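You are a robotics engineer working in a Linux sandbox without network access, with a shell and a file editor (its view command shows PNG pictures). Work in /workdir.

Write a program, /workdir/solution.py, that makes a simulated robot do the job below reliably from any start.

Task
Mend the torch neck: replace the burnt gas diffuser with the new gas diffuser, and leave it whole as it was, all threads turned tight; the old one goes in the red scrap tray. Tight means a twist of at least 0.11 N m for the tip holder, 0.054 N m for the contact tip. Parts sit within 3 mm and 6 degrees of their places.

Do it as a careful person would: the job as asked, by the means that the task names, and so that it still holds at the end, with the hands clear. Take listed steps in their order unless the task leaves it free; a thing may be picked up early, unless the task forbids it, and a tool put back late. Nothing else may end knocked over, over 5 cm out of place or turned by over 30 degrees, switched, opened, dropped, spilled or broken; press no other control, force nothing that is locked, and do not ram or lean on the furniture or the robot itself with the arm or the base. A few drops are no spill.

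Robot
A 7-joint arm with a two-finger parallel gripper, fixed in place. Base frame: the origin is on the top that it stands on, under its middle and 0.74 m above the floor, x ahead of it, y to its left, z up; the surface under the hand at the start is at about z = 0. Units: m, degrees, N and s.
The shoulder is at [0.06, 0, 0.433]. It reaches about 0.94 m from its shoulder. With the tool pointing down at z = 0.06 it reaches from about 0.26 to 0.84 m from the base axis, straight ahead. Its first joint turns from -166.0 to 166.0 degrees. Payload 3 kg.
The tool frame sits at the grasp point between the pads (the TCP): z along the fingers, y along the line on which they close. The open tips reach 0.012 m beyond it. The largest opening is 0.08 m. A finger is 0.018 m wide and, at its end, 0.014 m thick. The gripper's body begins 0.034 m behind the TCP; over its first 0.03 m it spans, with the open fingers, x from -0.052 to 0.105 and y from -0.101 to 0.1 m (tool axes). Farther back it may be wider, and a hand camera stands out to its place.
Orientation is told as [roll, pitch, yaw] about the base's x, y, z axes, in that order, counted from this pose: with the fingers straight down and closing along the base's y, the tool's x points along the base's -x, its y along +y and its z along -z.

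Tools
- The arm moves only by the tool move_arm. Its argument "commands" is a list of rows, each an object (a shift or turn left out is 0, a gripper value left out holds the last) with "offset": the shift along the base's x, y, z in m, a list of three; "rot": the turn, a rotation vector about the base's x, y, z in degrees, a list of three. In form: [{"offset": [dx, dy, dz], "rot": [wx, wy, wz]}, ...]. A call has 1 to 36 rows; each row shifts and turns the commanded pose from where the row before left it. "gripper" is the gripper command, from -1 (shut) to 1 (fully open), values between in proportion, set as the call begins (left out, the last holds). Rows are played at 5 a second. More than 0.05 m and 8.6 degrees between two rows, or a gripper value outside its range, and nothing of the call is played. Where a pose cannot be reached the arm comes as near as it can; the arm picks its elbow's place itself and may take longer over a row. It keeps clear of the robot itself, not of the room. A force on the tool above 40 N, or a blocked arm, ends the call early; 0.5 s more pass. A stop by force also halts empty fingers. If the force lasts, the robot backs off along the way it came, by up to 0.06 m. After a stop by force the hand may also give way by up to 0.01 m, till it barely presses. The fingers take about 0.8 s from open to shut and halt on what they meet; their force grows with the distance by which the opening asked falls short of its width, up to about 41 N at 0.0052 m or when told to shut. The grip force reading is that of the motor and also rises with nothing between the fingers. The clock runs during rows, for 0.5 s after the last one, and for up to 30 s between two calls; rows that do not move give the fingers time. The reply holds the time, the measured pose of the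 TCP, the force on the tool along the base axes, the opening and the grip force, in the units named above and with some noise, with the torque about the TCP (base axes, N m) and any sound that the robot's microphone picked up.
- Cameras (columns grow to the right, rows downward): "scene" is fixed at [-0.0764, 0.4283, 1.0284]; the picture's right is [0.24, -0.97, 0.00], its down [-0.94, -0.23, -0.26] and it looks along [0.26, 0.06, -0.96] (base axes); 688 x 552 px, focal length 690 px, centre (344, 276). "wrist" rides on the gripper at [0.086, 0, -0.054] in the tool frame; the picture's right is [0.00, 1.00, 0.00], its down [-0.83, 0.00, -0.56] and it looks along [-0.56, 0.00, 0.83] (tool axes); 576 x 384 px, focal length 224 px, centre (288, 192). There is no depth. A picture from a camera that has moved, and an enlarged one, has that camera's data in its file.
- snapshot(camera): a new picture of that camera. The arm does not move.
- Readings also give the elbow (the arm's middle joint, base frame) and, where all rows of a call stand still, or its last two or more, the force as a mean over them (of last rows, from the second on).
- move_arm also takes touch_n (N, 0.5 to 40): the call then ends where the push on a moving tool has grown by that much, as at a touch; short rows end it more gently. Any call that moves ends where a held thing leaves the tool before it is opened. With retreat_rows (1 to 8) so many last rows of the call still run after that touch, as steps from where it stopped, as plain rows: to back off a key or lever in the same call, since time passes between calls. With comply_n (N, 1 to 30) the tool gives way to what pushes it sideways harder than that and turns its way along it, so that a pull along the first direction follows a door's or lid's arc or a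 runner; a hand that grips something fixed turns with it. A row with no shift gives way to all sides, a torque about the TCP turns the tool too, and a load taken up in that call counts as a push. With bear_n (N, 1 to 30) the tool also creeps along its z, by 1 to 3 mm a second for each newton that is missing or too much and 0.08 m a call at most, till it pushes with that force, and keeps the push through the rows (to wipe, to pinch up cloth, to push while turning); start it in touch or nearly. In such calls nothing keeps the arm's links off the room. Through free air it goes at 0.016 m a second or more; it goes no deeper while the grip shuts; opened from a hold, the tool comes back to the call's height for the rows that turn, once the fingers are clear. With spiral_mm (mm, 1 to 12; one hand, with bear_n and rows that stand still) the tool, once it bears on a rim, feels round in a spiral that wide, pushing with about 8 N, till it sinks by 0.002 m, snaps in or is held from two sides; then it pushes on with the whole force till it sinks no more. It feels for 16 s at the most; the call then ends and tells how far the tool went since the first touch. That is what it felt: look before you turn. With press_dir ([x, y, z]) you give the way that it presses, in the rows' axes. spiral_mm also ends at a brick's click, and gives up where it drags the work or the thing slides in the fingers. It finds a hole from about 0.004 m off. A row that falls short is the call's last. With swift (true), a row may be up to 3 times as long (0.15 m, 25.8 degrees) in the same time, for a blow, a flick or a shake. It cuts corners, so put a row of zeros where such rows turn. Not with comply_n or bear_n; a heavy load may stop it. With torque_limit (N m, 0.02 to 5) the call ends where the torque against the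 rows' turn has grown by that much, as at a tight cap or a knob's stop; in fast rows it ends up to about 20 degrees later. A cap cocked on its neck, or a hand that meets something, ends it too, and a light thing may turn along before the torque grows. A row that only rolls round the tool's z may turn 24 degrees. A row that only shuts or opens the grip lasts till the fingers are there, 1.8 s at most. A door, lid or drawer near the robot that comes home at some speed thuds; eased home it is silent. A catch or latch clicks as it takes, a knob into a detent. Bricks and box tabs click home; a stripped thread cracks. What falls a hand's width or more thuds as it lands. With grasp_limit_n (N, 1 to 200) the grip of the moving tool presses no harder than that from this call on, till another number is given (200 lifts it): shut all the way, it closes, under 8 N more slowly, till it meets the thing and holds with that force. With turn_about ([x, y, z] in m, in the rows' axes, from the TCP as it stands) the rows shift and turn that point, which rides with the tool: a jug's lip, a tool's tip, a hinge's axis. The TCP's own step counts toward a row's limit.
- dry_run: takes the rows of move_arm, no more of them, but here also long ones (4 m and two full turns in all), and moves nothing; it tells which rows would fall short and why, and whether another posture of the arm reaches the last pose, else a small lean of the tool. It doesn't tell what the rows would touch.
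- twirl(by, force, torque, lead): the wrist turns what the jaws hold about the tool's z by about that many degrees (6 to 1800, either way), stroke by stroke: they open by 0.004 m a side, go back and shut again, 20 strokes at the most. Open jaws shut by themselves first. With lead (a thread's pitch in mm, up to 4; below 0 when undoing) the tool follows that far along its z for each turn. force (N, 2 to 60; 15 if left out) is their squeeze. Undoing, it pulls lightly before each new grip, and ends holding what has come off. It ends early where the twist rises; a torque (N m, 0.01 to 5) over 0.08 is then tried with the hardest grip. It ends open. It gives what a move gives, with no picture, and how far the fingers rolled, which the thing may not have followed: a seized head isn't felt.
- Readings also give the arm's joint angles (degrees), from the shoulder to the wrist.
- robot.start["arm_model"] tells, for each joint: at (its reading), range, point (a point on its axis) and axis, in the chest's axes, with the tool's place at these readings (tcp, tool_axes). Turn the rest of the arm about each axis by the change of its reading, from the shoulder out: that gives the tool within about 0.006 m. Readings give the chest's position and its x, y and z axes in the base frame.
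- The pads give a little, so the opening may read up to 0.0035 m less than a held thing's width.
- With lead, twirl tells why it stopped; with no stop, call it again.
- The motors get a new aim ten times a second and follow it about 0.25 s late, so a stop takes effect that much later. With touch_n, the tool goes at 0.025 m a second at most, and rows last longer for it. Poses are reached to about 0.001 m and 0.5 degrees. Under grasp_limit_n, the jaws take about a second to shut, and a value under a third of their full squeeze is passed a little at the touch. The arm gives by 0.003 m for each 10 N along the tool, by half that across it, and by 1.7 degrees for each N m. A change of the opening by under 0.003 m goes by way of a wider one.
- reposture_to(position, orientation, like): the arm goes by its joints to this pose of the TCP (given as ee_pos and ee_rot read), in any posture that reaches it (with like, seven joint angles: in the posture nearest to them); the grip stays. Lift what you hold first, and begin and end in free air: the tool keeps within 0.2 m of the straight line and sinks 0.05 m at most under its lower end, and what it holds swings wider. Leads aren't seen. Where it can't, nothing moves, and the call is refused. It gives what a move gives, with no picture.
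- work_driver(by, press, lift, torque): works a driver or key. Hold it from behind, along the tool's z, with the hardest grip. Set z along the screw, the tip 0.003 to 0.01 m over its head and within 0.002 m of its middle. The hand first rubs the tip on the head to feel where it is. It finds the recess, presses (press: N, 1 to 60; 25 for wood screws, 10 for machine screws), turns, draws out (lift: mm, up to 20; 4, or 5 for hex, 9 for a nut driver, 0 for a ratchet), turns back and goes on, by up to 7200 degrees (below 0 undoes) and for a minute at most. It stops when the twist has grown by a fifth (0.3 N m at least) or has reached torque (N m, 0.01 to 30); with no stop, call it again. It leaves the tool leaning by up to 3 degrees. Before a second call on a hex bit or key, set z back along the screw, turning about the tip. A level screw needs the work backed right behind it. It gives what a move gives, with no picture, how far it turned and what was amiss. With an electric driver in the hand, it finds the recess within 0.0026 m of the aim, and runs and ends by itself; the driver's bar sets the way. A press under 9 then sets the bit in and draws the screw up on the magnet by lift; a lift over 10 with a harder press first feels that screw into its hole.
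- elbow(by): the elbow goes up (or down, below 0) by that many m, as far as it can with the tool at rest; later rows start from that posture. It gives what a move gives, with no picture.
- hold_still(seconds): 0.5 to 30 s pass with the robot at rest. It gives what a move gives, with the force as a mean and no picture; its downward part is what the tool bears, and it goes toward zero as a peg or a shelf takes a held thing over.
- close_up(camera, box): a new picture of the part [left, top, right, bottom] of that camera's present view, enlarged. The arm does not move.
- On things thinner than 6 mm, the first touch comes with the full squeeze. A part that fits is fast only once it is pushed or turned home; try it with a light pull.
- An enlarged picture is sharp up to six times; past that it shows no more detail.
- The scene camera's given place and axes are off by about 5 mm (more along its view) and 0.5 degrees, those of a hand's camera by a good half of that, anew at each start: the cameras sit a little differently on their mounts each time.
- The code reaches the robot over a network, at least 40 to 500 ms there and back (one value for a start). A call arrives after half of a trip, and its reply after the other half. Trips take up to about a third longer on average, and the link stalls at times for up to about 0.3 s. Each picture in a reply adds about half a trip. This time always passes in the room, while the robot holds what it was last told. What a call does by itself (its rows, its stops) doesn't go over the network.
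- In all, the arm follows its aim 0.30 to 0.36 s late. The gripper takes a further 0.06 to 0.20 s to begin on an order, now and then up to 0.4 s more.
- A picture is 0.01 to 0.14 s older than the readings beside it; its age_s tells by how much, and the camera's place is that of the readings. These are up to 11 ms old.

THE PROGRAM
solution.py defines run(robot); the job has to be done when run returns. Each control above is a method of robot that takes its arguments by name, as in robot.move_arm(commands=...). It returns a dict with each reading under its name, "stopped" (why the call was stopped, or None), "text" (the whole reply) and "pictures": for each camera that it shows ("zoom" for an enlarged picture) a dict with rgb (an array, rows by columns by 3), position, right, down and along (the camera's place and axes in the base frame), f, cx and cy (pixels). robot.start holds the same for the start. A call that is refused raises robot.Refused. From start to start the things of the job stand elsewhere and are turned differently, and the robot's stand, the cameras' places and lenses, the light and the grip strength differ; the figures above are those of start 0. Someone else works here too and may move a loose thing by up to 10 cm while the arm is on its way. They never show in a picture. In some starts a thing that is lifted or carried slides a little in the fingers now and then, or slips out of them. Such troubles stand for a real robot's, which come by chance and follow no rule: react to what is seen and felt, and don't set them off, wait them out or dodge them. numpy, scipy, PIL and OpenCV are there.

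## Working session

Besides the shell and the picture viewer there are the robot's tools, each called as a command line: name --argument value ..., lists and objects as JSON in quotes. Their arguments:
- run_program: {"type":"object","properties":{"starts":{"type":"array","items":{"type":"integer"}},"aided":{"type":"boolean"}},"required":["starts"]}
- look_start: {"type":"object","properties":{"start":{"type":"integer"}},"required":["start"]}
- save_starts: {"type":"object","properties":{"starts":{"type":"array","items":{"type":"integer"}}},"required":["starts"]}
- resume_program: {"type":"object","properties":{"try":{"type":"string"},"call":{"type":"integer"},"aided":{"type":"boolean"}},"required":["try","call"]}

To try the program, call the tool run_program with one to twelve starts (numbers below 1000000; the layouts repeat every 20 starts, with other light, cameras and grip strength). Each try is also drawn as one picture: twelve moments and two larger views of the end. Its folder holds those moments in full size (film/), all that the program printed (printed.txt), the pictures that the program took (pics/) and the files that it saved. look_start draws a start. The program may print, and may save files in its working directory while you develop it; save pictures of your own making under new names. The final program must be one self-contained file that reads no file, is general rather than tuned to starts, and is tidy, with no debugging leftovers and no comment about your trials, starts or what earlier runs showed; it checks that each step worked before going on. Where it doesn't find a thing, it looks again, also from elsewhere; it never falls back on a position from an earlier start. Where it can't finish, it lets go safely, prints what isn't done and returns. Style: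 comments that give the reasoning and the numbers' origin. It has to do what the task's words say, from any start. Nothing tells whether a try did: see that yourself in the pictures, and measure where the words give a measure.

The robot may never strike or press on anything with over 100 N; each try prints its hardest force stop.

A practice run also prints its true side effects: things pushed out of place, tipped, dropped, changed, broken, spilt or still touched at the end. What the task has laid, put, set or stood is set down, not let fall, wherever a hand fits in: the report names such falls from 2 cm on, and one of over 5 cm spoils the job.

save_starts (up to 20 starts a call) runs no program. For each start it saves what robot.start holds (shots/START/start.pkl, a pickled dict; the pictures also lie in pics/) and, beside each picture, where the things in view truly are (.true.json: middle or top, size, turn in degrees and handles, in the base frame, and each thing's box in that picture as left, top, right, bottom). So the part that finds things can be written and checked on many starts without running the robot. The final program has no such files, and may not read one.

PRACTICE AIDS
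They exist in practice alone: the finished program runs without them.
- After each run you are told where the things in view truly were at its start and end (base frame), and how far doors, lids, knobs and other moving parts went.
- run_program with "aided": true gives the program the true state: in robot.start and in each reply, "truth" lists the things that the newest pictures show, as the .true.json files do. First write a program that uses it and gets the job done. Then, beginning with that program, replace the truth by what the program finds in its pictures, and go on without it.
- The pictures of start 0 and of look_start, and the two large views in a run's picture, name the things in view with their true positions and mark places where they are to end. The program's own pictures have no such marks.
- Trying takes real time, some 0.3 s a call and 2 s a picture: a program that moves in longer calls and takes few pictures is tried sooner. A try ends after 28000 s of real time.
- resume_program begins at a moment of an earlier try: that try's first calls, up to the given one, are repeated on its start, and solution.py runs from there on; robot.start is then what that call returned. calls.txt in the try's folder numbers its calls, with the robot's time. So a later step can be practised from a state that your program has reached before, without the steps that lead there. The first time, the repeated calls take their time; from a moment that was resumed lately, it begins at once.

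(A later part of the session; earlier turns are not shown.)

```bash
cd /workdir; cat work/src/e_look.py
```

```text
# ---------------------------------------------------------------- knowing what is where

STEM_TOP = 0.136
# The hand's camera looks 34 degrees off the fingers: with that lean it looks straight down.
CAMERA_LEAN = 34.0
# From 0.44 m it takes in 1.1 by 0.7 m of bench, and the fingers pass 0.12 m over the leaflet.
OVERVIEW_HEIGHT = 0.44
# With a part's top this far beyond the TCP, all of it shows above the fingers.
VIEW_GAP = 0.045
# Parts score 0.65 to 0.8 close up and clutter under 0.45.
GOOD_MATCH = 0.5


class Workplace:
    """The robot's knowledge of the bench, and its ways of looking and of getting about."""

    def __init__(self, robot):
        self.robot, self.arm = robot, Arm(robot)
        self.parts = self.nozzle, self.holder, self.ring, self.burnt, self.new = torch_parts()
        self.places = {}
        self.overviews = []
        self.load = np.zeros((1, 3))
        self.camera = (np.array(robot.start['pictures']['wrist']['position']) - self.arm.p) @ self.arm.axes
        self.camera_error = np.zeros(3)

    @property
    def torch(self):
        return at_height(self.places[TORCH], 0.0)

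    def covers(self, fixture, places, half_sizes):
        if fixture not in self.places:
            return np.zeros(len(places), bool)
        pose = self.places[fixture]
        local = (places[:, :2] - pose[:2]) @ spin(pose[2])[:2, :2] - fixture.middle[:2]
        return (abs(local) < half_sizes).all(axis=1)

    def floor(self, places):
        """The height on which a part at these places rests: bench, rack, torch plate or the tray's floor."""
        return np.max([height * self.covers(fixture, places, half_sizes) for fixture, half_sizes, height in
                       ((RACK, (0.145, 0.035), 0.014), (TORCH, (0.089, 0.044), 0.006), (TRAY, (0.06, 0.043), 0.004))],
                      axis=0)

    def on_torch(self, part):
        return part.foot is not None and part.foot[2] > 0.07

    def solids(self, without=None):
        solids = [solid for fixture, pose in self.places.items() for solid in fixture.solids(pose)]
        return solids + [Solid(part.points(part.foot, part.axis)) for part in self.parts
                         if part.foot is not None and part is not without]

    # ---- getting about

    def approach(self, options, lead_in=lambda pose: pose):
        """Of the options (cost, pose), takes the cheapest that the arm can get to, and goes as far as its lead-in.
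        If the joints allow none from here, the arm first straightens its posture, high over the bench."""
        arm, solids = self.arm, self.solids()
        poses = [pose for _, pose in sorted(options, key=lambda option: option[0])][:30]
        for fresh_posture in (False, True) if poses else ():
            if fresh_posture:
                arm.go(within_reach(arm.aim._replace(p=at_height(arm.aim.p, max(arm.aim.p[2], OVERVIEW_HEIGHT)))))
                any(arm.reposture(within_reach(Pose(at_height(pose.p, OVERVIEW_HEIGHT), pose.yaw, 0.0)))
                    for pose in poses[::6])
            for pose in poses:
                path = route(arm, lead_in(pose), solids, self.load)
                if path and arm.can_play(path + arm.line(path[-1], pose)):
                    arm.arrive(path)
                    return pose
        raise Trouble('the hand cannot get there')

    def turning_cost(self, yaw):
        return abs(yaw - self.arm.aim.yaw) / 50

    # ---- looking

    def hand_picture(self, data):
        arm = self.arm
        fingers = finger_points(arm.width)
        hand = [fingers[fingers[:, 1] > 0], fingers[fingers[:, 1] < 0], box((-0.05, 0.02), (-0.1, 0.1), (-0.04,))]
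        return Picture(data, arm.axes @ self.camera_error, [points @ arm.axes.T + arm.p for points in hand])

    def snap(self):
        return self.hand_picture(self.robot.snapshot(camera='wrist')['pictures']['wrist'])

    def enlarge(self, wide, point, reach):
        """The surroundings of a point in the present view, enlarged; past six times there is no more detail."""
        half = min(max(reach * wide.focal / np.linalg.norm(point - wide.eye), wide.size[1] / 12), wide.size[1] / 2 - 1)
        middle = np.clip(wide.pixels(point), half, wide.size - half)
        corners = [int(value) for value in (*(middle - half), *(middle + half))]
        return self.hand_picture(self.robot.close_up(camera='wrist', box=corners)['pictures']['zoom'])

    def overview(self, point, turn=0.0):
        """A picture straight down on that point, with the hand turned by about so much from its present yaw."""
        options = []
        for yaw in yaws_like(0, point, 15):
            pose = Pose(at_height(point, OVERVIEW_HEIGHT), yaw, CAMERA_LEAN)
            pose = pose.moved(-pose.axes @ self.camera)
            reached = within_reach(pose)
            miss = abs(abs(wrap(yaw - self.arm.aim.yaw)) - turn) / 50 + 20 * np.linalg.norm(reached.p - pose.p)
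            if hand_gap(reached, self.solids()) > 0.03:
                options.append((miss + self.turning_cost(yaw) / 10, reached))
        self.approach(options)
        return self.snap()

    def viewpoints(self, middle):
        """Places and turns of the hand for overviews: over that point both ways round, as the fingers hide a
        part of each picture, and then to its four sides."""
        sides = [(middle + 0.2 * heading(bearing(middle) + angle), 0) for angle in (180, 0, 90, 270)]
        return [(middle, 0), (middle, 150)] + sides

    def find_torch(self):
        """The scene camera gives a first guess unless the arm is in its way; the hand's camera has to confirm it."""
        ahead = bearing(self.arm.p)
        scene = self.robot.start['pictures']['scene']
        for turn in (0, 0, -45, 45, -90, 90):
            guess, score = TORCH.find([Picture(scene)], np.zeros(3), 0.9)
            point = at_height(guess, 0) if score > 0.3 and turn == 0 else 0.35 * heading(ahead + turn)
            self.arm.reposture(within_reach(Pose(at_height(unit(point) * 0.4, OVERVIEW_HEIGHT), bearing(point), 0.0)))
            pose, score = TORCH.find([self.overview(point)], point, 0.6)
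            if score > 0.4:
                self.places[TORCH] = pose
                return
            scene = self.robot.snapshot(camera='scene')['pictures']['scene']
        raise Trouble('the torch is not to be seen')

    def survey(self):
        """Finds torch, tray, rack and leaflet. Seen whole, each scores 0.4 to 0.7 a picture; look-alikes under 0.15."""
        self.find_torch()
        for number, (point, turn) in enumerate(self.viewpoints(self.torch)):
            self.overviews.append((self.overview(point, turn), self.arm.axes))
            if number > 0:
                for fixture in (TORCH, TRAY, RACK, LEAFLET):
                    pose, score = fixture.find([picture for picture, _ in self.overviews], self.torch, 0.6)
                    if score > 0.3:
                        self.places[fixture] = pose
                if len(self.places) == 4:
                    break
        if TRAY not in self.places:
            raise Trouble('the scrap tray is not to be seen')
        self.nozzle.foot = at_height(self.torch, self.nozzle.seat)
        self.calibrate()

    def calibrate(self):
        """Looks at the nozzle from three sides. The camera's error turns with the hand and the torch does not,
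        which tells both; the nozzle's size in the pictures tells the error in height."""
        nozzle, looks = self.nozzle, []
        for turn in (-45, 45, 135, 0, 90, 180):
            self.approach([(0, Pose(at_height(self.torch, nozzle.seat + nozzle.height + VIEW_GAP),
                                    bearing(self.torch) + turn, 0.0))])
            picture = self.enlarge(self.snap(), nozzle.foot + 0.065 * UP, 0.05)
            seen = nozzle.fit_freely(picture, nozzle.fit(picture, nozzle.foot, 0.02, level(nozzle.seat)).foot)
            if seen.score > GOOD_MATCH:
                looks.append((picture, self.arm.axes, seen.foot))
            if len(looks) == 3:
                break
        else:
            raise Trouble('the nozzle is not to be seen on the torch')
        height = np.mean([foot[2] for _, _, foot in looks])
        feet = [nozzle.fit(picture, foot, 0.003, level(height)).foot for picture, _, foot in looks]
        system = np.vstack([np.hstack([np.eye(3)[:, :2], -axes]) for _, axes, _ in looks])
        answer = np.linalg.lstsq(system, np.concatenate(feet - nozzle.seat * UP), rcond=None)[0]
        self.camera_error = answer[2:]
        for picture, axes in self.overviews:
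            picture.eye += axes @ self.camera_error
        for fixture in self.places:
            self.places[fixture] = fixture.refine([picture for picture, _ in self.overviews], [self.places[fixture]])[0]
        self.places[TORCH][:2] = answer[:2]
        for part in self.parts[:4]:
            part.foot = at_height(self.torch, part.seat)

    def look_at_torch(self, part):
        """Sees whether that part is on the torch, and how high; a second look is from another side."""
        top = max(STEM_TOP, part.seat + part.height)
        feet = self.torch + np.arange(part.seat - 0.02, top, 0.0002)[:, None] * UP
        for turn in (0, 90):
            self.approach([(abs(abs(yaw - self.arm.aim.yaw) - turn), Pose(at_height(self.torch, top + VIEW_GAP), yaw, 0.0))
                           for yaw in yaws_like(self.arm.aim.yaw, self.torch, 30)])
            picture = self.enlarge(self.snap(), at_height(self.torch, part.seat + part.height * 0.65), 0.03 + part.height / 4)
            scores = part.match(picture, feet, UP, 2.0)
            foot = feet[scores.argmax()]
            # Lower than its seat, the outline has only found the part beneath.
            if scores.max() > 0.4 and foot[2] > part.seat - 0.003:
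                part.foot, part.axis = foot, UP
                return True
        part.foot = None
        return False

    def recognise(self, part, wide, place, reach):
        """Enlarges a place on the bench and takes the part's pose from it, if it is there."""
        size = part.height / 2
        picture = self.enlarge(wide, place + size * UP, 0.015 + reach + size)

        def best(kind):
            return max((kind.fit(picture, place, reach, self.floor, lying) for lying in (False, True)),
                       key=lambda sighting: sighting.score)

        seen = best(part)
        if seen.score < GOOD_MATCH:
            return False
        part.foot, part.axis = seen.foot, seen.axis
        return True

    def spot(self, part, wide, middle, reach):
        """Tries the six likeliest places of a wide picture, leaving out those that other things hide."""
        solids = self.solids(part) + PEDESTAL
        ground = sum(wide.near(colour, 12) for colour in ('bench', 'teal', 'red'))

        def in_the_open(place):
            ray = (wide.eye - place) / (wide.eye - place)[2]
            return wide.at(ground, place[None])[0] and gap(place + np.arange(0.004, 0.27, 0.004)[:, None] * ray, solids) > 0

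        places = (place for place, score in part.suspects(wide, middle, reach, self.floor) if score > 0.3 and in_the_open(place))
        return any(self.recognise(part, wide, place, 0.012) for place in islice(places, 6))

    def search(self, part, near):
        """Looks for a part that is not where it was: on the torch, if it was lost there, and then from above."""
        if part.foot is None and np.linalg.norm((near - self.torch)[:2]) < 0.02 and near[2] > 0.05:
            if self.look_at_torch(part):
                return
        part.foot = None
        for point, turn in self.viewpoints(at_height(near, 0.0)):
            wide = self.overview(point, turn)
            if self.spot(part, wide, point, 0.2) or self.spot(part, wide, point, 0.5):
                return
        raise Lost(f'the {part.name} is not to be seen')


def level(height):
    return lambda places: np.full(len(places), height)
```

```bash
cd /workdir; cat work/src/f_job.py; cat work/src/z_dev.py
```

```text
# ---------------------------------------------------------------- the job

# The holder's thread: 1.25 mm a turn, four turns deep. A stroke is whole sixths of a turn, to meet the flats again.
PITCH, THREAD_DEPTH, STROKE = 0.00125, 0.005, 240.0
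# Room between jaw and part when open.
JAW_PLAY = 0.006

Hold = namedtuple('Hold', 'foot axis')


def upright_lean(hold):
    """The tool's lean at which the held part is upright."""
    return float(np.degrees(np.arctan2(hold.axis[0], -hold.axis[2])))


class Mender(Workplace):
    """Handles the parts. While one is in the hand, hold tells its foot and axis in tool axes."""

    hold = None

    # ---- gripping and letting go

    def grip(self, part, widths=None):
        arm = self.arm
        arm.shut()
        low, high = widths or (part.width - 0.0025, part.width + 0.0025)
        if not low < arm.width < high:
            raise Trouble(f'the jaws did not get the {part.name}')
        # The jaws centre the part between them; along them it stays where it was seen.
        keep = np.array([1, 0, 1])
        self.hold = Hold((part.foot - arm.p) @ arm.axes * keep, unit(part.axis @ arm.axes * keep))
        self.load = part.points(*self.hold)
        part.foot, arm.holding = None, True

    def release(self, part):
        arm = self.arm
        part.foot, part.axis = arm.p + arm.axes @ self.hold.foot, arm.axes @ self.hold.axis
        self.hold, self.load = None, np.zeros((1, 3))
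        arm.open(part.width + 2 * JAW_PLAY)

    def holding_pose(self, foot, yaw, pitch=0.0):
        """The pose that puts the held part's foot there."""
        pose = Pose(foot, yaw, pitch)
        return pose.moved(-pose.axes @ self.hold.foot)

    def crowding(self, part, pose, solids):
        """A cost for what hand and open fingers lack of a comfortable clearance; None if they would touch."""
        if overreach(pose) or overreach(pose.moved(0.05 * UP)):
            return None
        hand = hand_gap(pose, solids)
        fingers = min(finger_gap(pose, part.width + play, solids) for play in (0, 2 * JAW_PLAY))
        if hand < 0.003 or fingers < 0.0005:
            return None
        return 3000 * (max(0.012 - hand, 0) + 2 * max(0.005 - fingers, 0))

    # ---- taking parts from the bench

    def grasp(self, part, yaw, pitch, aside=0.0):
        """The pose that grips the part, with the fingertips 0.0015 m over its floor at the least."""
        pose = Pose(part.foot + (part.grip if part.axis[2] > 0.5 else part.lying_grip) * part.axis, yaw, pitch)
        tips = finger_points(0.0) @ pose.axes[2] + pose.p[2]
        floor = self.floor((part.foot + part.axis * part.height / 2)[None])[0]
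        return pose.moved(max(floor + 0.0015 - tips.min(), 0) * UP + aside * heading(yaw))

    def standing_lean(self, part, hold):
        """The lean nearest to upright at which hand and camera clear the bench, if the part then stays up."""
        for tilt in range(0, part.steady + 1, 5):
            pitch = upright_lean(hold) - tilt * np.sign(upright_lean(hold))
            heights = Pose(None, 0.0, pitch).axes[2]
            if (HAND @ heights).min() - (part.points(*hold) @ heights).min() > 0.005 and abs(pitch) < 80:
                return pitch
        return None

    def grasps(self, part):
        """Options for gripping: upright if possible. A lying part is gripped with a lean towards its top end, so
        that the opposite lean stands it up; failing that it is gripped anyhow, to be laid down in the open."""
        solids, options = self.solids(part), []
        standing = part.axis[2] > 0.5
        yaws = yaws_like(self.arm.aim.yaw, part.foot, 10) if standing else yaws_like(bearing(part.axis), part.foot, 180)
        pitches = (0, 10, -10, 20, -20, 30, 40) if standing else range(-20, 46, 5)
        for yaw, pitch, aside in product(yaws, pitches, (0, -0.003, 0.003) if standing else (0,)):
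            pose = self.grasp(part, yaw, pitch, aside)
            cost = self.crowding(part, pose, solids)
            if cost is not None:
                cost += self.turning_cost(yaw) + 1000 * abs(aside)
                if standing:
                    cost += 10 * (pitch != 0) + abs(pitch) / 2
                else:
                    lean = self.standing_lean(part, Hold((part.foot - pose.p) @ pose.axes, part.axis @ pose.axes))
                    cost += 100 + abs(pitch) if lean is None else abs(lean) / 2
                options.append((cost, pose))
        return options

    def take_from_bench(self, part):
        """Looks at the part from just above, since it may have been moved meanwhile, and grips it if it is there."""
        arm = self.arm
        back = VIEW_GAP + max(part.height - part.grip, 0) * part.axis[2]
        arm.open(part.width + 2 * JAW_PLAY)
        pose = self.approach(self.grasps(part), lambda pose: pose.moved(-back * pose.axes[:, 2]))
        foot, axis, wide = part.foot, part.axis, self.snap()
        if not self.recognise(part, wide, foot + axis * [1, 1, 0] * part.height / 2, 0.012):
            if not self.spot(part, wide, foot, 0.15):
                part.foot = None
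            raise Trouble(f'the {part.name} is not where it was')
        if part.height < 0.02 and part.axis @ axis < 0:
            part.foot, part.axis = part.foot + part.height * part.axis, -part.axis
        if part.axis @ axis < 0.9 or np.linalg.norm(part.foot - foot) > 0.015:
            raise Trouble(f'the {part.name} is not where it was')
        turn = 0.0 if axis[2] > 0.5 else wrap(bearing(part.axis) - bearing(axis))
        options = [(self.crowding(part, near, self.solids(part)), near) for near in
                   (self.grasp(part, pose.yaw + turn, pose.pitch, aside) for aside in (0, -0.003, 0.003))]
        options = [(cost + 3 * (number > 0), near) for number, (cost, near) in enumerate(options) if cost is not None]
        if not options:
            raise Trouble(f'the {part.name} needs another grip')
        pose = min(options, key=lambda option: option[0])[1]
        arm.go(pose.moved(-(back - 0.01) * pose.axes[:, 2]))
        if arm.go(pose, step=0.004, rest=1, touch_n=5) and np.linalg.norm(arm.p - pose.p) > 0.003:
            raise Trouble(f'the fingers met something beside the {part.name}')
        self.grip(part, None if axis[2] > 0.5 else (0.007, part.width + 0.003))
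        arm.shift(0.04, step=0.02)

    # ---- setting parts down

    def settings(self, part, place, pitches, cost=0.0):
        """Options for setting the held part down with its middle over that place."""
        solids, options = self.solids(), []
        middle = self.hold.foot + self.hold.axis * part.height / 2
        lowest = np.vstack([self.load, finger_points(part.width)])
        for yaw, pitch in product(yaws_like(self.arm.aim.yaw, place, 20), pitches):
            pose = Pose(at_height(place, self.floor(place[None])[0]), yaw, pitch)
            pose = pose.moved(-pose.axes @ middle * [1, 1, 0] - (lowest @ pose.axes[2]).min() * UP)
            crowding = self.crowding(part, pose.moved(0.001 * UP), solids)
            if crowding is not None:
                options.append((cost + crowding + self.turning_cost(yaw) + abs(pitch - pitches[0]) / 2, pose))
        return options

    def lower(self, part, pose):
        """Feels down at 0.01 m/s, which overshoots a touch by about 10 N, lets go, and looks at the part."""
        arm = self.arm
        if not arm.go(pose.moved(-0.012 * UP), step=0.002, touch_n=3):
            raise Trouble(f'nothing was felt under the {part.name}')
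        self.release(part)
        place = part.foot + part.axis * part.height / 2
        top = part.points(part.foot, part.axis)[:, 2].max()
        arm.go(arm.aim._replace(p=at_height(arm.aim.p, top + VIEW_GAP)), step=0.02, rest=1)
        part.foot = None
        self.recognise(part, self.snap(), at_height(place, self.floor(place[None])[0]), 0.012)

    def parking_places(self):
        """Bare bench near the torch, best first: 0.05 m from everything for the fingers, 0.12 m from anything tall
        for the palm, and 0.15 m from wherever the palm has to come down later."""
        places = patch(self.torch, 0.4, 0.02)
        places = np.column_stack([places, np.zeros(len(places))])
        around = places[:, None] + np.array([0.05 * heading(angle) for angle in range(0, 360, 45)])
        bare = np.max([picture.at(picture.colours['bench'], around) for picture, _ in self.overviews], axis=0).min(axis=1)
        span = np.linalg.norm((places - SHOULDER)[:, :2], axis=1)
        places = places[(bare > 0.5) & (span > 0.36) & (span < 0.66)]
        solids = self.solids() + PEDESTAL
        room = [solid.distance(places + height * UP) - need for solid in solids for height, need in ((0.003, 0.05), (0.05, 0.12))
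                if height < 0.01 or solid.top > 0.04]
        room += [np.linalg.norm(places[:, :2] - other[:2], axis=1) - 0.15
                 for other in [self.places[TRAY]] + [part.foot for part in self.parts if part.foot is not None]]
        cost = np.linalg.norm(places - self.torch, axis=1) - 5 * np.minimum(np.min(room, axis=0), 0)
        return places[np.argsort(cost)]

    def park(self, part):
        """Stands the held part on the bench; if the grip does not allow that, lays it down, top end to the robot."""
        pitch = self.standing_lean(part, self.hold)
        options = []
        for rank, place in enumerate(self.parking_places()[:60:12]):
            if pitch is not None:
                options += self.settings(part, place, [pitch], 3 * rank)
            else:
                lying = upright_lean(self.hold) - 90 * np.sign(upright_lean(self.hold))
                options += [(cost + 30 * (pose.axes @ self.hold.axis) @ unit(place), pose)
                            for cost, pose in self.settings(part, place, [lying], 3 * rank)]
        self.lower(part, self.approach(options, lambda pose: pose.moved(0.025 * UP)))

    def scrap(self, part):
        """Sets the held part down in the tray, after a look at whether the tray is still where it was."""
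        for _ in range(3):
            tray = self.places[TRAY]
            lean = upright_lean(self.hold) if abs(upright_lean(self.hold)) < 45 else self.arm.aim.pitch
            options = [option for offset in box((0, -0.03, 0.03), (0, -0.015, 0.015), (0,)) for option in
                       self.settings(part, placed(offset, tray, tray[2]), [lean + tilt for tilt in (0, 12, -12, 24)],
                                     200 * np.linalg.norm(offset))]
            pose = self.approach(options, lambda pose: pose.moved(0.11 * UP))
            seen, score = TRAY.find([self.snap()], tray, 0.15)
            for point, turn in self.viewpoints(at_height(tray, 0)):
                if score < 0.2:
                    seen, score = TRAY.find([self.overview(point, turn)], tray, 0.3)
            if score < 0.2:
                break
            self.places[TRAY] = seen
            if np.linalg.norm(self.arm.p - pose.p) < 0.12 and np.linalg.norm((seen - tray)[:2]) < 0.006:
                self.arm.shift(-0.085, step=0.02, touch_n=10)
                return self.lower(part, pose)
        raise Trouble('the scrap tray is not where it was')

    def in_tray(self, part):
        return self.covers(TRAY, (part.foot + part.axis * part.height / 2)[None], (0.06, 0.043))[0]

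    # ---- work on the torch

    def stroke_yaws(self, yaw):
        """The first and last yaw of a stroke, whole sixths of a turn from this one."""
        first = yaws_like(yaw, self.torch, 60)[0]
        return first, first + STROKE

    def regrip(self, part, yaw):
        """Opens, rolls to that yaw and grips the part again where it is now."""
        self.release(part)
        part.foot, part.axis = at_height(self.torch, part.foot[2]), UP
        level_pose = Pose(part.foot + part.grip * UP, self.arm.aim.yaw, 0.0)
        self.arm.play([level_pose] + self.arm.line(level_pose, level_pose._replace(yaw=yaw), turn=24))
        self.grip(part)

    def screw(self, degrees, pace, press=0.0, **options):
        """Turns the held holder about the torch's axis, following its thread; tells whether a twist stopped it."""
        arm = self.arm
        foot = at_height(self.torch, (arm.p + arm.axes @ self.hold.foot)[2] - press)
        turns = np.linspace(0, degrees, int(np.ceil(abs(degrees) / pace)) + 1)
        return arm.play([self.holding_pose(foot + turn / 360 * PITCH * UP, arm.aim.yaw + turn) for turn in turns], **options)

    def unscrew(self, part):
        """Undoes stroke by stroke, until the holder follows a lift of 0.003 m (about 10 N while it is still fast)."""
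        arm = self.arm
        first, _ = self.stroke_yaws(arm.aim.yaw)
        for _ in range(10):
            self.screw(first + STROKE - arm.aim.yaw, 24)
            height = arm.p[2]
            if height + (arm.axes @ self.hold.foot)[2] > part.seat + THREAD_DEPTH - 0.001:
                arm.shift(0.003, rest=1)
                if arm.p[2] - height > 0.0018:
                    return
                arm.shift(-0.003)
            self.regrip(part, first)
        raise Trouble('the tip holder does not come off')

    def clear_height(self, part):
        """The height of what is on the torch under that part."""
        return max([STEM_TOP] + [other.foot[2] + other.height for other in self.parts
                                 if other is not part and self.on_torch(other)])

    def take_from_torch(self, part):
        arm = self.arm
        yaws = yaws_like(arm.aim.yaw, self.torch, 30)
        if part is self.holder:
            # As it comes, the holder has two flats square to the torch's plate at a yaw of 30 degrees from it.
            yaws = self.stroke_yaws(self.places[TORCH][2] + 30)[:1]
        arm.open(part.width + 2 * JAW_PLAY)
        back = self.clear_height(None) + 0.03 - part.foot[2] - part.grip
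        pose = self.approach([(self.turning_cost(yaw), Pose(part.foot + part.grip * UP, yaw, 0.0)) for yaw in yaws],
                             lambda pose: pose.moved(back * UP))
        if arm.go(pose, step=0.005, rest=1, touch_n=8):
            raise Trouble(f'the fingers met something over the {part.name}')
        self.grip(part)
        if part is self.holder:
            self.unscrew(part)
        # Slowly at first: the nozzle's push fit lets go at about 10 N.
        arm.shift(0.012, step=0.002)
        arm.go(self.holding_pose(at_height(self.torch, self.clear_height(part) + 0.025), arm.aim.yaw), step=0.01)

    def thread_on(self, part, depth, force, yaws):
        """Lowers the held part over the stem until its foot is at that height and it is pushed with that force.
        Where it meets a rim on the way, it feels round for the opening."""
        arm = self.arm
        rise = self.clear_height(part) + 0.025 - depth
        pose = self.approach([(self.turning_cost(yaw), self.holding_pose(at_height(self.torch, depth), yaw)) for yaw in yaws],
                             lambda pose: pose.moved(rise * UP))
        for _ in range(4):
            goal = arm.aim._replace(p=at_height(arm.aim.p, pose.p[2] - 0.01))
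            touched = arm.go(goal, step=0.002, touch_n=6)
            if touched and arm.p[2] - pose.p[2] < 0.012 and force > 6:
                arm.go(goal, step=0.001, touch_n=force)
            if arm.p[2] - pose.p[2] < 0.0025 or 'snap' in arm.reply['text']:
                return
            height = arm.p[2]
            arm.play([arm.aim] * 5, bear_n=8, spiral_mm=4)
            arm.take_over()
            if arm.p[2] > height - 0.001:
                break
        if arm.p[2] - pose.p[2] > 0.012 or part is self.holder:
            arm.go(pose.moved(rise * UP), step=0.004)
            raise Trouble(f'the {part.name} does not go on')

    def fit(self, part):
        self.thread_on(part, part.seat, 16 if part is self.nozzle else 6, yaws_like(self.arm.aim.yaw, self.torch, 30))
        self.leave_on_torch(part)

    def leave_on_torch(self, part):
        self.release(part)
        self.arm.go(self.arm.aim._replace(p=at_height(self.arm.aim.p, self.clear_height(None) + 0.03)), step=0.01)
        self.look_at_torch(part)

    def screw_on(self, part):
        """Runs the holder in until it seats, and tightens it and then its tip."""
        arm = self.arm
        last = bearing(self.torch - SHOULDER) + YAW_RANGE[1] - 10
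        self.thread_on(part, part.seat + THREAD_DEPTH, 6, [last, last - 25, last - 50])
        last = arm.aim.yaw
        for stroke in range(10):
            # A stop comes 0.3 s late, so the strokes slow down for the last turn.
            if self.screw(-STROKE, 24 if stroke < 5 else 8, 0.0015 * (stroke == 0), torque_limit=0.06):
                break
            self.regrip(part, last)
        else:
            raise Trouble('the tip holder does not seat')
        for limit in (0.13, 0.18):
            self.regrip(part, self.stroke_yaws(arm.aim.yaw)[0] + 120)
            self.holder_tight |= self.screw(-50, 2, torque_limit=limit)
        self.leave_on_torch(part)

    def tighten_tip(self):
        arm, holder = self.arm, self.holder
        arm.open(0.012 + 2 * JAW_PLAY)
        pose = self.approach([(0, Pose(holder.foot + 0.042 * UP, bearing(self.torch) + 90, 0.0))], lambda pose: pose.moved(0.04 * UP))
        arm.go(pose, step=0.005, rest=1, touch_n=8)
        arm.shut()
        tight = arm.go(pose._replace(yaw=pose.yaw - 70), turn=2, torque_limit=0.11)
        arm.open(0.012 + 2 * JAW_PLAY)
        arm.shift(0.04, step=0.01)
        if not tight:
            raise Trouble('the contact tip does not get tight')

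    def seated(self, part):
        return self.on_torch(part) and abs(part.foot[2] - part.seat) < 0.002 and (part is not self.holder or self.holder_tight)

    # ---- the whole

    def bring(self, part, put, arrived):
        """Takes the part from wherever it is and puts it, until it is seen to have arrived. After a trouble the
        part is set down if still in hand, or looked for if not, and the work starts over from there."""
        near = self.torch
        for _ in range(10):
            try:
                if self.hold:
                    self.park(part)
                if part.foot is None:
                    self.search(part, near)
                if arrived(part):
                    return
                (self.take_from_torch if self.on_torch(part) else self.take_from_bench)(part)
                # Only a part that was gripped upright goes onto the torch; another is stood up first.
                (put if put == self.scrap or abs(upright_lean(self.hold)) < 3 else self.park)(part)
                near = self.arm.p
            except Lost:
                raise
            except Trouble as trouble:
                print(f'{part.name}: {trouble}')
                near = self.arm.p
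                self.get_clear(part, trouble)
        raise Trouble(f'the {part.name} could not be handled')

    def get_clear(self, part, trouble):
        arm = self.arm
        if self.hold and not arm.holding:
            self.hold, self.load = None, np.zeros((1, 3))
            self.robot.hold_still(seconds=2)
        elif self.hold and np.linalg.norm((arm.p - self.torch)[:2]) < 0.01 and (arm.p + arm.axes @ self.hold.foot)[2] < self.clear_height(part):
            self.release(part)
            part.foot = None
        if not self.hold:
            arm.open(part.width + 2 * JAW_PLAY)
        arm.go(within_reach(arm.aim.moved(-0.06 * arm.axes[:, 2])), step=0.01)

    def mend(self):
        self.holder_tight = False
        self.survey()
        self.search(self.new, self.torch)
        for part in (self.nozzle, self.holder, self.ring):
            self.bring(part, self.park, lambda part: not self.on_torch(part))
        self.bring(self.burnt, self.scrap, self.in_tray)
        for part in (self.new, self.ring):
            self.bring(part, self.fit, self.seated)
        self.bring(self.holder, self.screw_on, self.seated)
        self.tighten_tip()
        self.bring(self.nozzle, self.fit, self.seated)
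        self.arm.shift(0.08)


def run(robot):
    Mender(robot).mend()
    print('done')


import json, functools, time
np.set_printoptions(precision=4,suppress=True,linewidth=200)
LOG=[]; NAMES={'nozzle':'gas nozzle','tip holder':'tip holder','spatter ring':'spatter ring','burnt diffuser':'burnt gas diffuser','new diffuser':'new gas diffuser'}
HALF={'nozzle':.0485,'tip holder':.013,'spatter ring':.0045,'burnt diffuser':.008,'new diffuser':.008}
OUT=open('trace.txt','w')
def say(*a): print(*a,file=OUT,flush=True)
class Spy:
    def __init__(s,r): s._r=r; s.start=r.start; s.Refused=r.Refused; s.T={}; s.last=r.start; s.job=None; s.tag=''; s.n=0; s.inhand=None; s.note(r.start)
    def note(s,r):
        for t in r.get('truth',[]):
            o=s.T.get(t['name']); k='centre' if 'centre' in t else 'top'
            if o and k in o and np.linalg.norm(np.subtract(o[k],t[k]))>.008 and np.linalg.norm(np.subtract(t[k],s.last['ee_pos']))>.06 and not (s.job and s.job.hold): say('   MOVED',t['name'],o[k],t[k],t.get('tilt'),s.last['time_s'])
            s.T[t['name']]=t
        j=s.job
        if j and j.hold and getattr(s,'part',None) and NAMES[s.part.name] in [t['name'] for t in r.get('truth',[])] and 'ee_pos' in r:
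            t=s.T[NAMES[s.part.name]]; A=Rotation.from_euler('xyz',r['ee_rot'],degrees=True).as_matrix()@TOOL_DOWN
            d=((np.array(t['centre'])-r['ee_pos'])@A-j.hold.foot-j.hold.axis*HALF[s.part.name])*1000
            if s.inhand is None or np.abs(d-s.inhand).max()>1.6: say('     inhand' if s.inhand is None else '   SLID',s.part.name,d.round(1),'tilt',t['tilt'],'w',r['grip_width'],r['time_s']); s.inhand=d
        elif not (j and j.hold): s.inhand=None
    def __getattr__(s,n):
        def f(**k):
            s.n+=1
            try: r=getattr(s._r,n)(**k)
            except s.Refused as e: say('  REFUSED',n,e); raise
            if 'ee_pos' in r: s.last=r
            s.note(r)
            if r['stopped'] or 'out of reach' in r['text'] or 'heard' in r or 'fall short' in r['text'] or 'spiral_mm' in k:
                say('    !',s.n,n,{a:b for a,b in k.items() if a not in('commands','like')},r.get('time_s'),r.get('ee_pos'),r.get('ee_rot'),'F',r.get('force'),'Tz',r.get('ft_torque',[0]*3)[2],'w',r.get('grip_width'),(r['stopped'] or '')[:70],r.get('heard',''),[l[:230] for l in r['text'].split('\n') if 'short' in l or 'spiral' in l])
            if r.get('pictures'):
                LOG.append(dict(tag=s.tag,kind=n,p=s.last['ee_pos'],rot=s.last['ee_rot'],w=s.last['grip_width'],err=s.job.camera_error.tolist(),places={f.colour:p.tolist() for f,p in s.job.places.items()},truth=list(s.T.values()))); json.dump(LOG,open('log.json','w'))
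            return r
        return f
def traced(cls,name,after=None):
    inner=getattr(cls,name)
    @functools.wraps(inner)
    def f(self,*a,**k):
        spy=self.robot; part=a[0] if a and isinstance(a[0],Part) else None; old=spy.tag
        spy.tag=name+(':'+part.name if part else '')
        if part and name in('grip',): spy.part=part
        if name not in('grip','recognise'): say(f"[{spy.n} t={spy.last['time_s']}]",spy.tag)
        try: r=inner(self,*a,**k)
        except Trouble as e: say('   TROUBLE in',name,e); raise
        finally: spy.tag=old
        if after: after(self,part,r)
        return r
    setattr(cls,name,f)
def seen(self,part,r):
    t=self.robot.T.get(NAMES[part.name])
    e=None if part.foot is None or t is None else ((part.foot+part.axis*HALF[part.name]-t['centre'])*1000).round(1)
    say('     seen',part.name,r,part.foot,'' if part.axis[2]>.99 else part.axis,'err',e,'scores',[round(x,2) for x in SC],'' if t is None or r else (t['centre'],t['tilt'])); SC.clear()
def laid(self,part,r):
    T=self.robot.T; SC.clear()
    say('     camera',self.camera_error*1000,{f.colour:p.round(4).tolist() for f,p in self.places.items()},[(n,T[n].get('centre',T[n].get('top')),T[n]['yaw']) for n in('gas nozzle','red scrap tray','leaflet') if n in T])
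SC=[]
_fit=Part.fit
def fit_(self,*a,**k):
    r=_fit(self,*a,**k); SC.append(r.score); return r
Part.fit=fit_
_match=Part.match
def match_(self,p,f,a,blur):
    r=_match(self,p,f,a,blur)
    if blur==2.0 and len(f)>100: SC.append(float(r.max()))
    return r
Part.match=match_
for n in 'find_torch search take_from_bench park scrap take_from_torch unscrew thread_on screw_on tighten_tip grip'.split(): traced(Mender,n)
traced(Mender,'recognise',seen); traced(Mender,'look_at_torch',seen); traced(Mender,'calibrate',laid)
_init=Mender.__init__
def init_(self,robot): _init(self,robot); robot.job=self
Mender.__init__=init_
_run=run
def run(robot):
    _run(Spy(robot))
```

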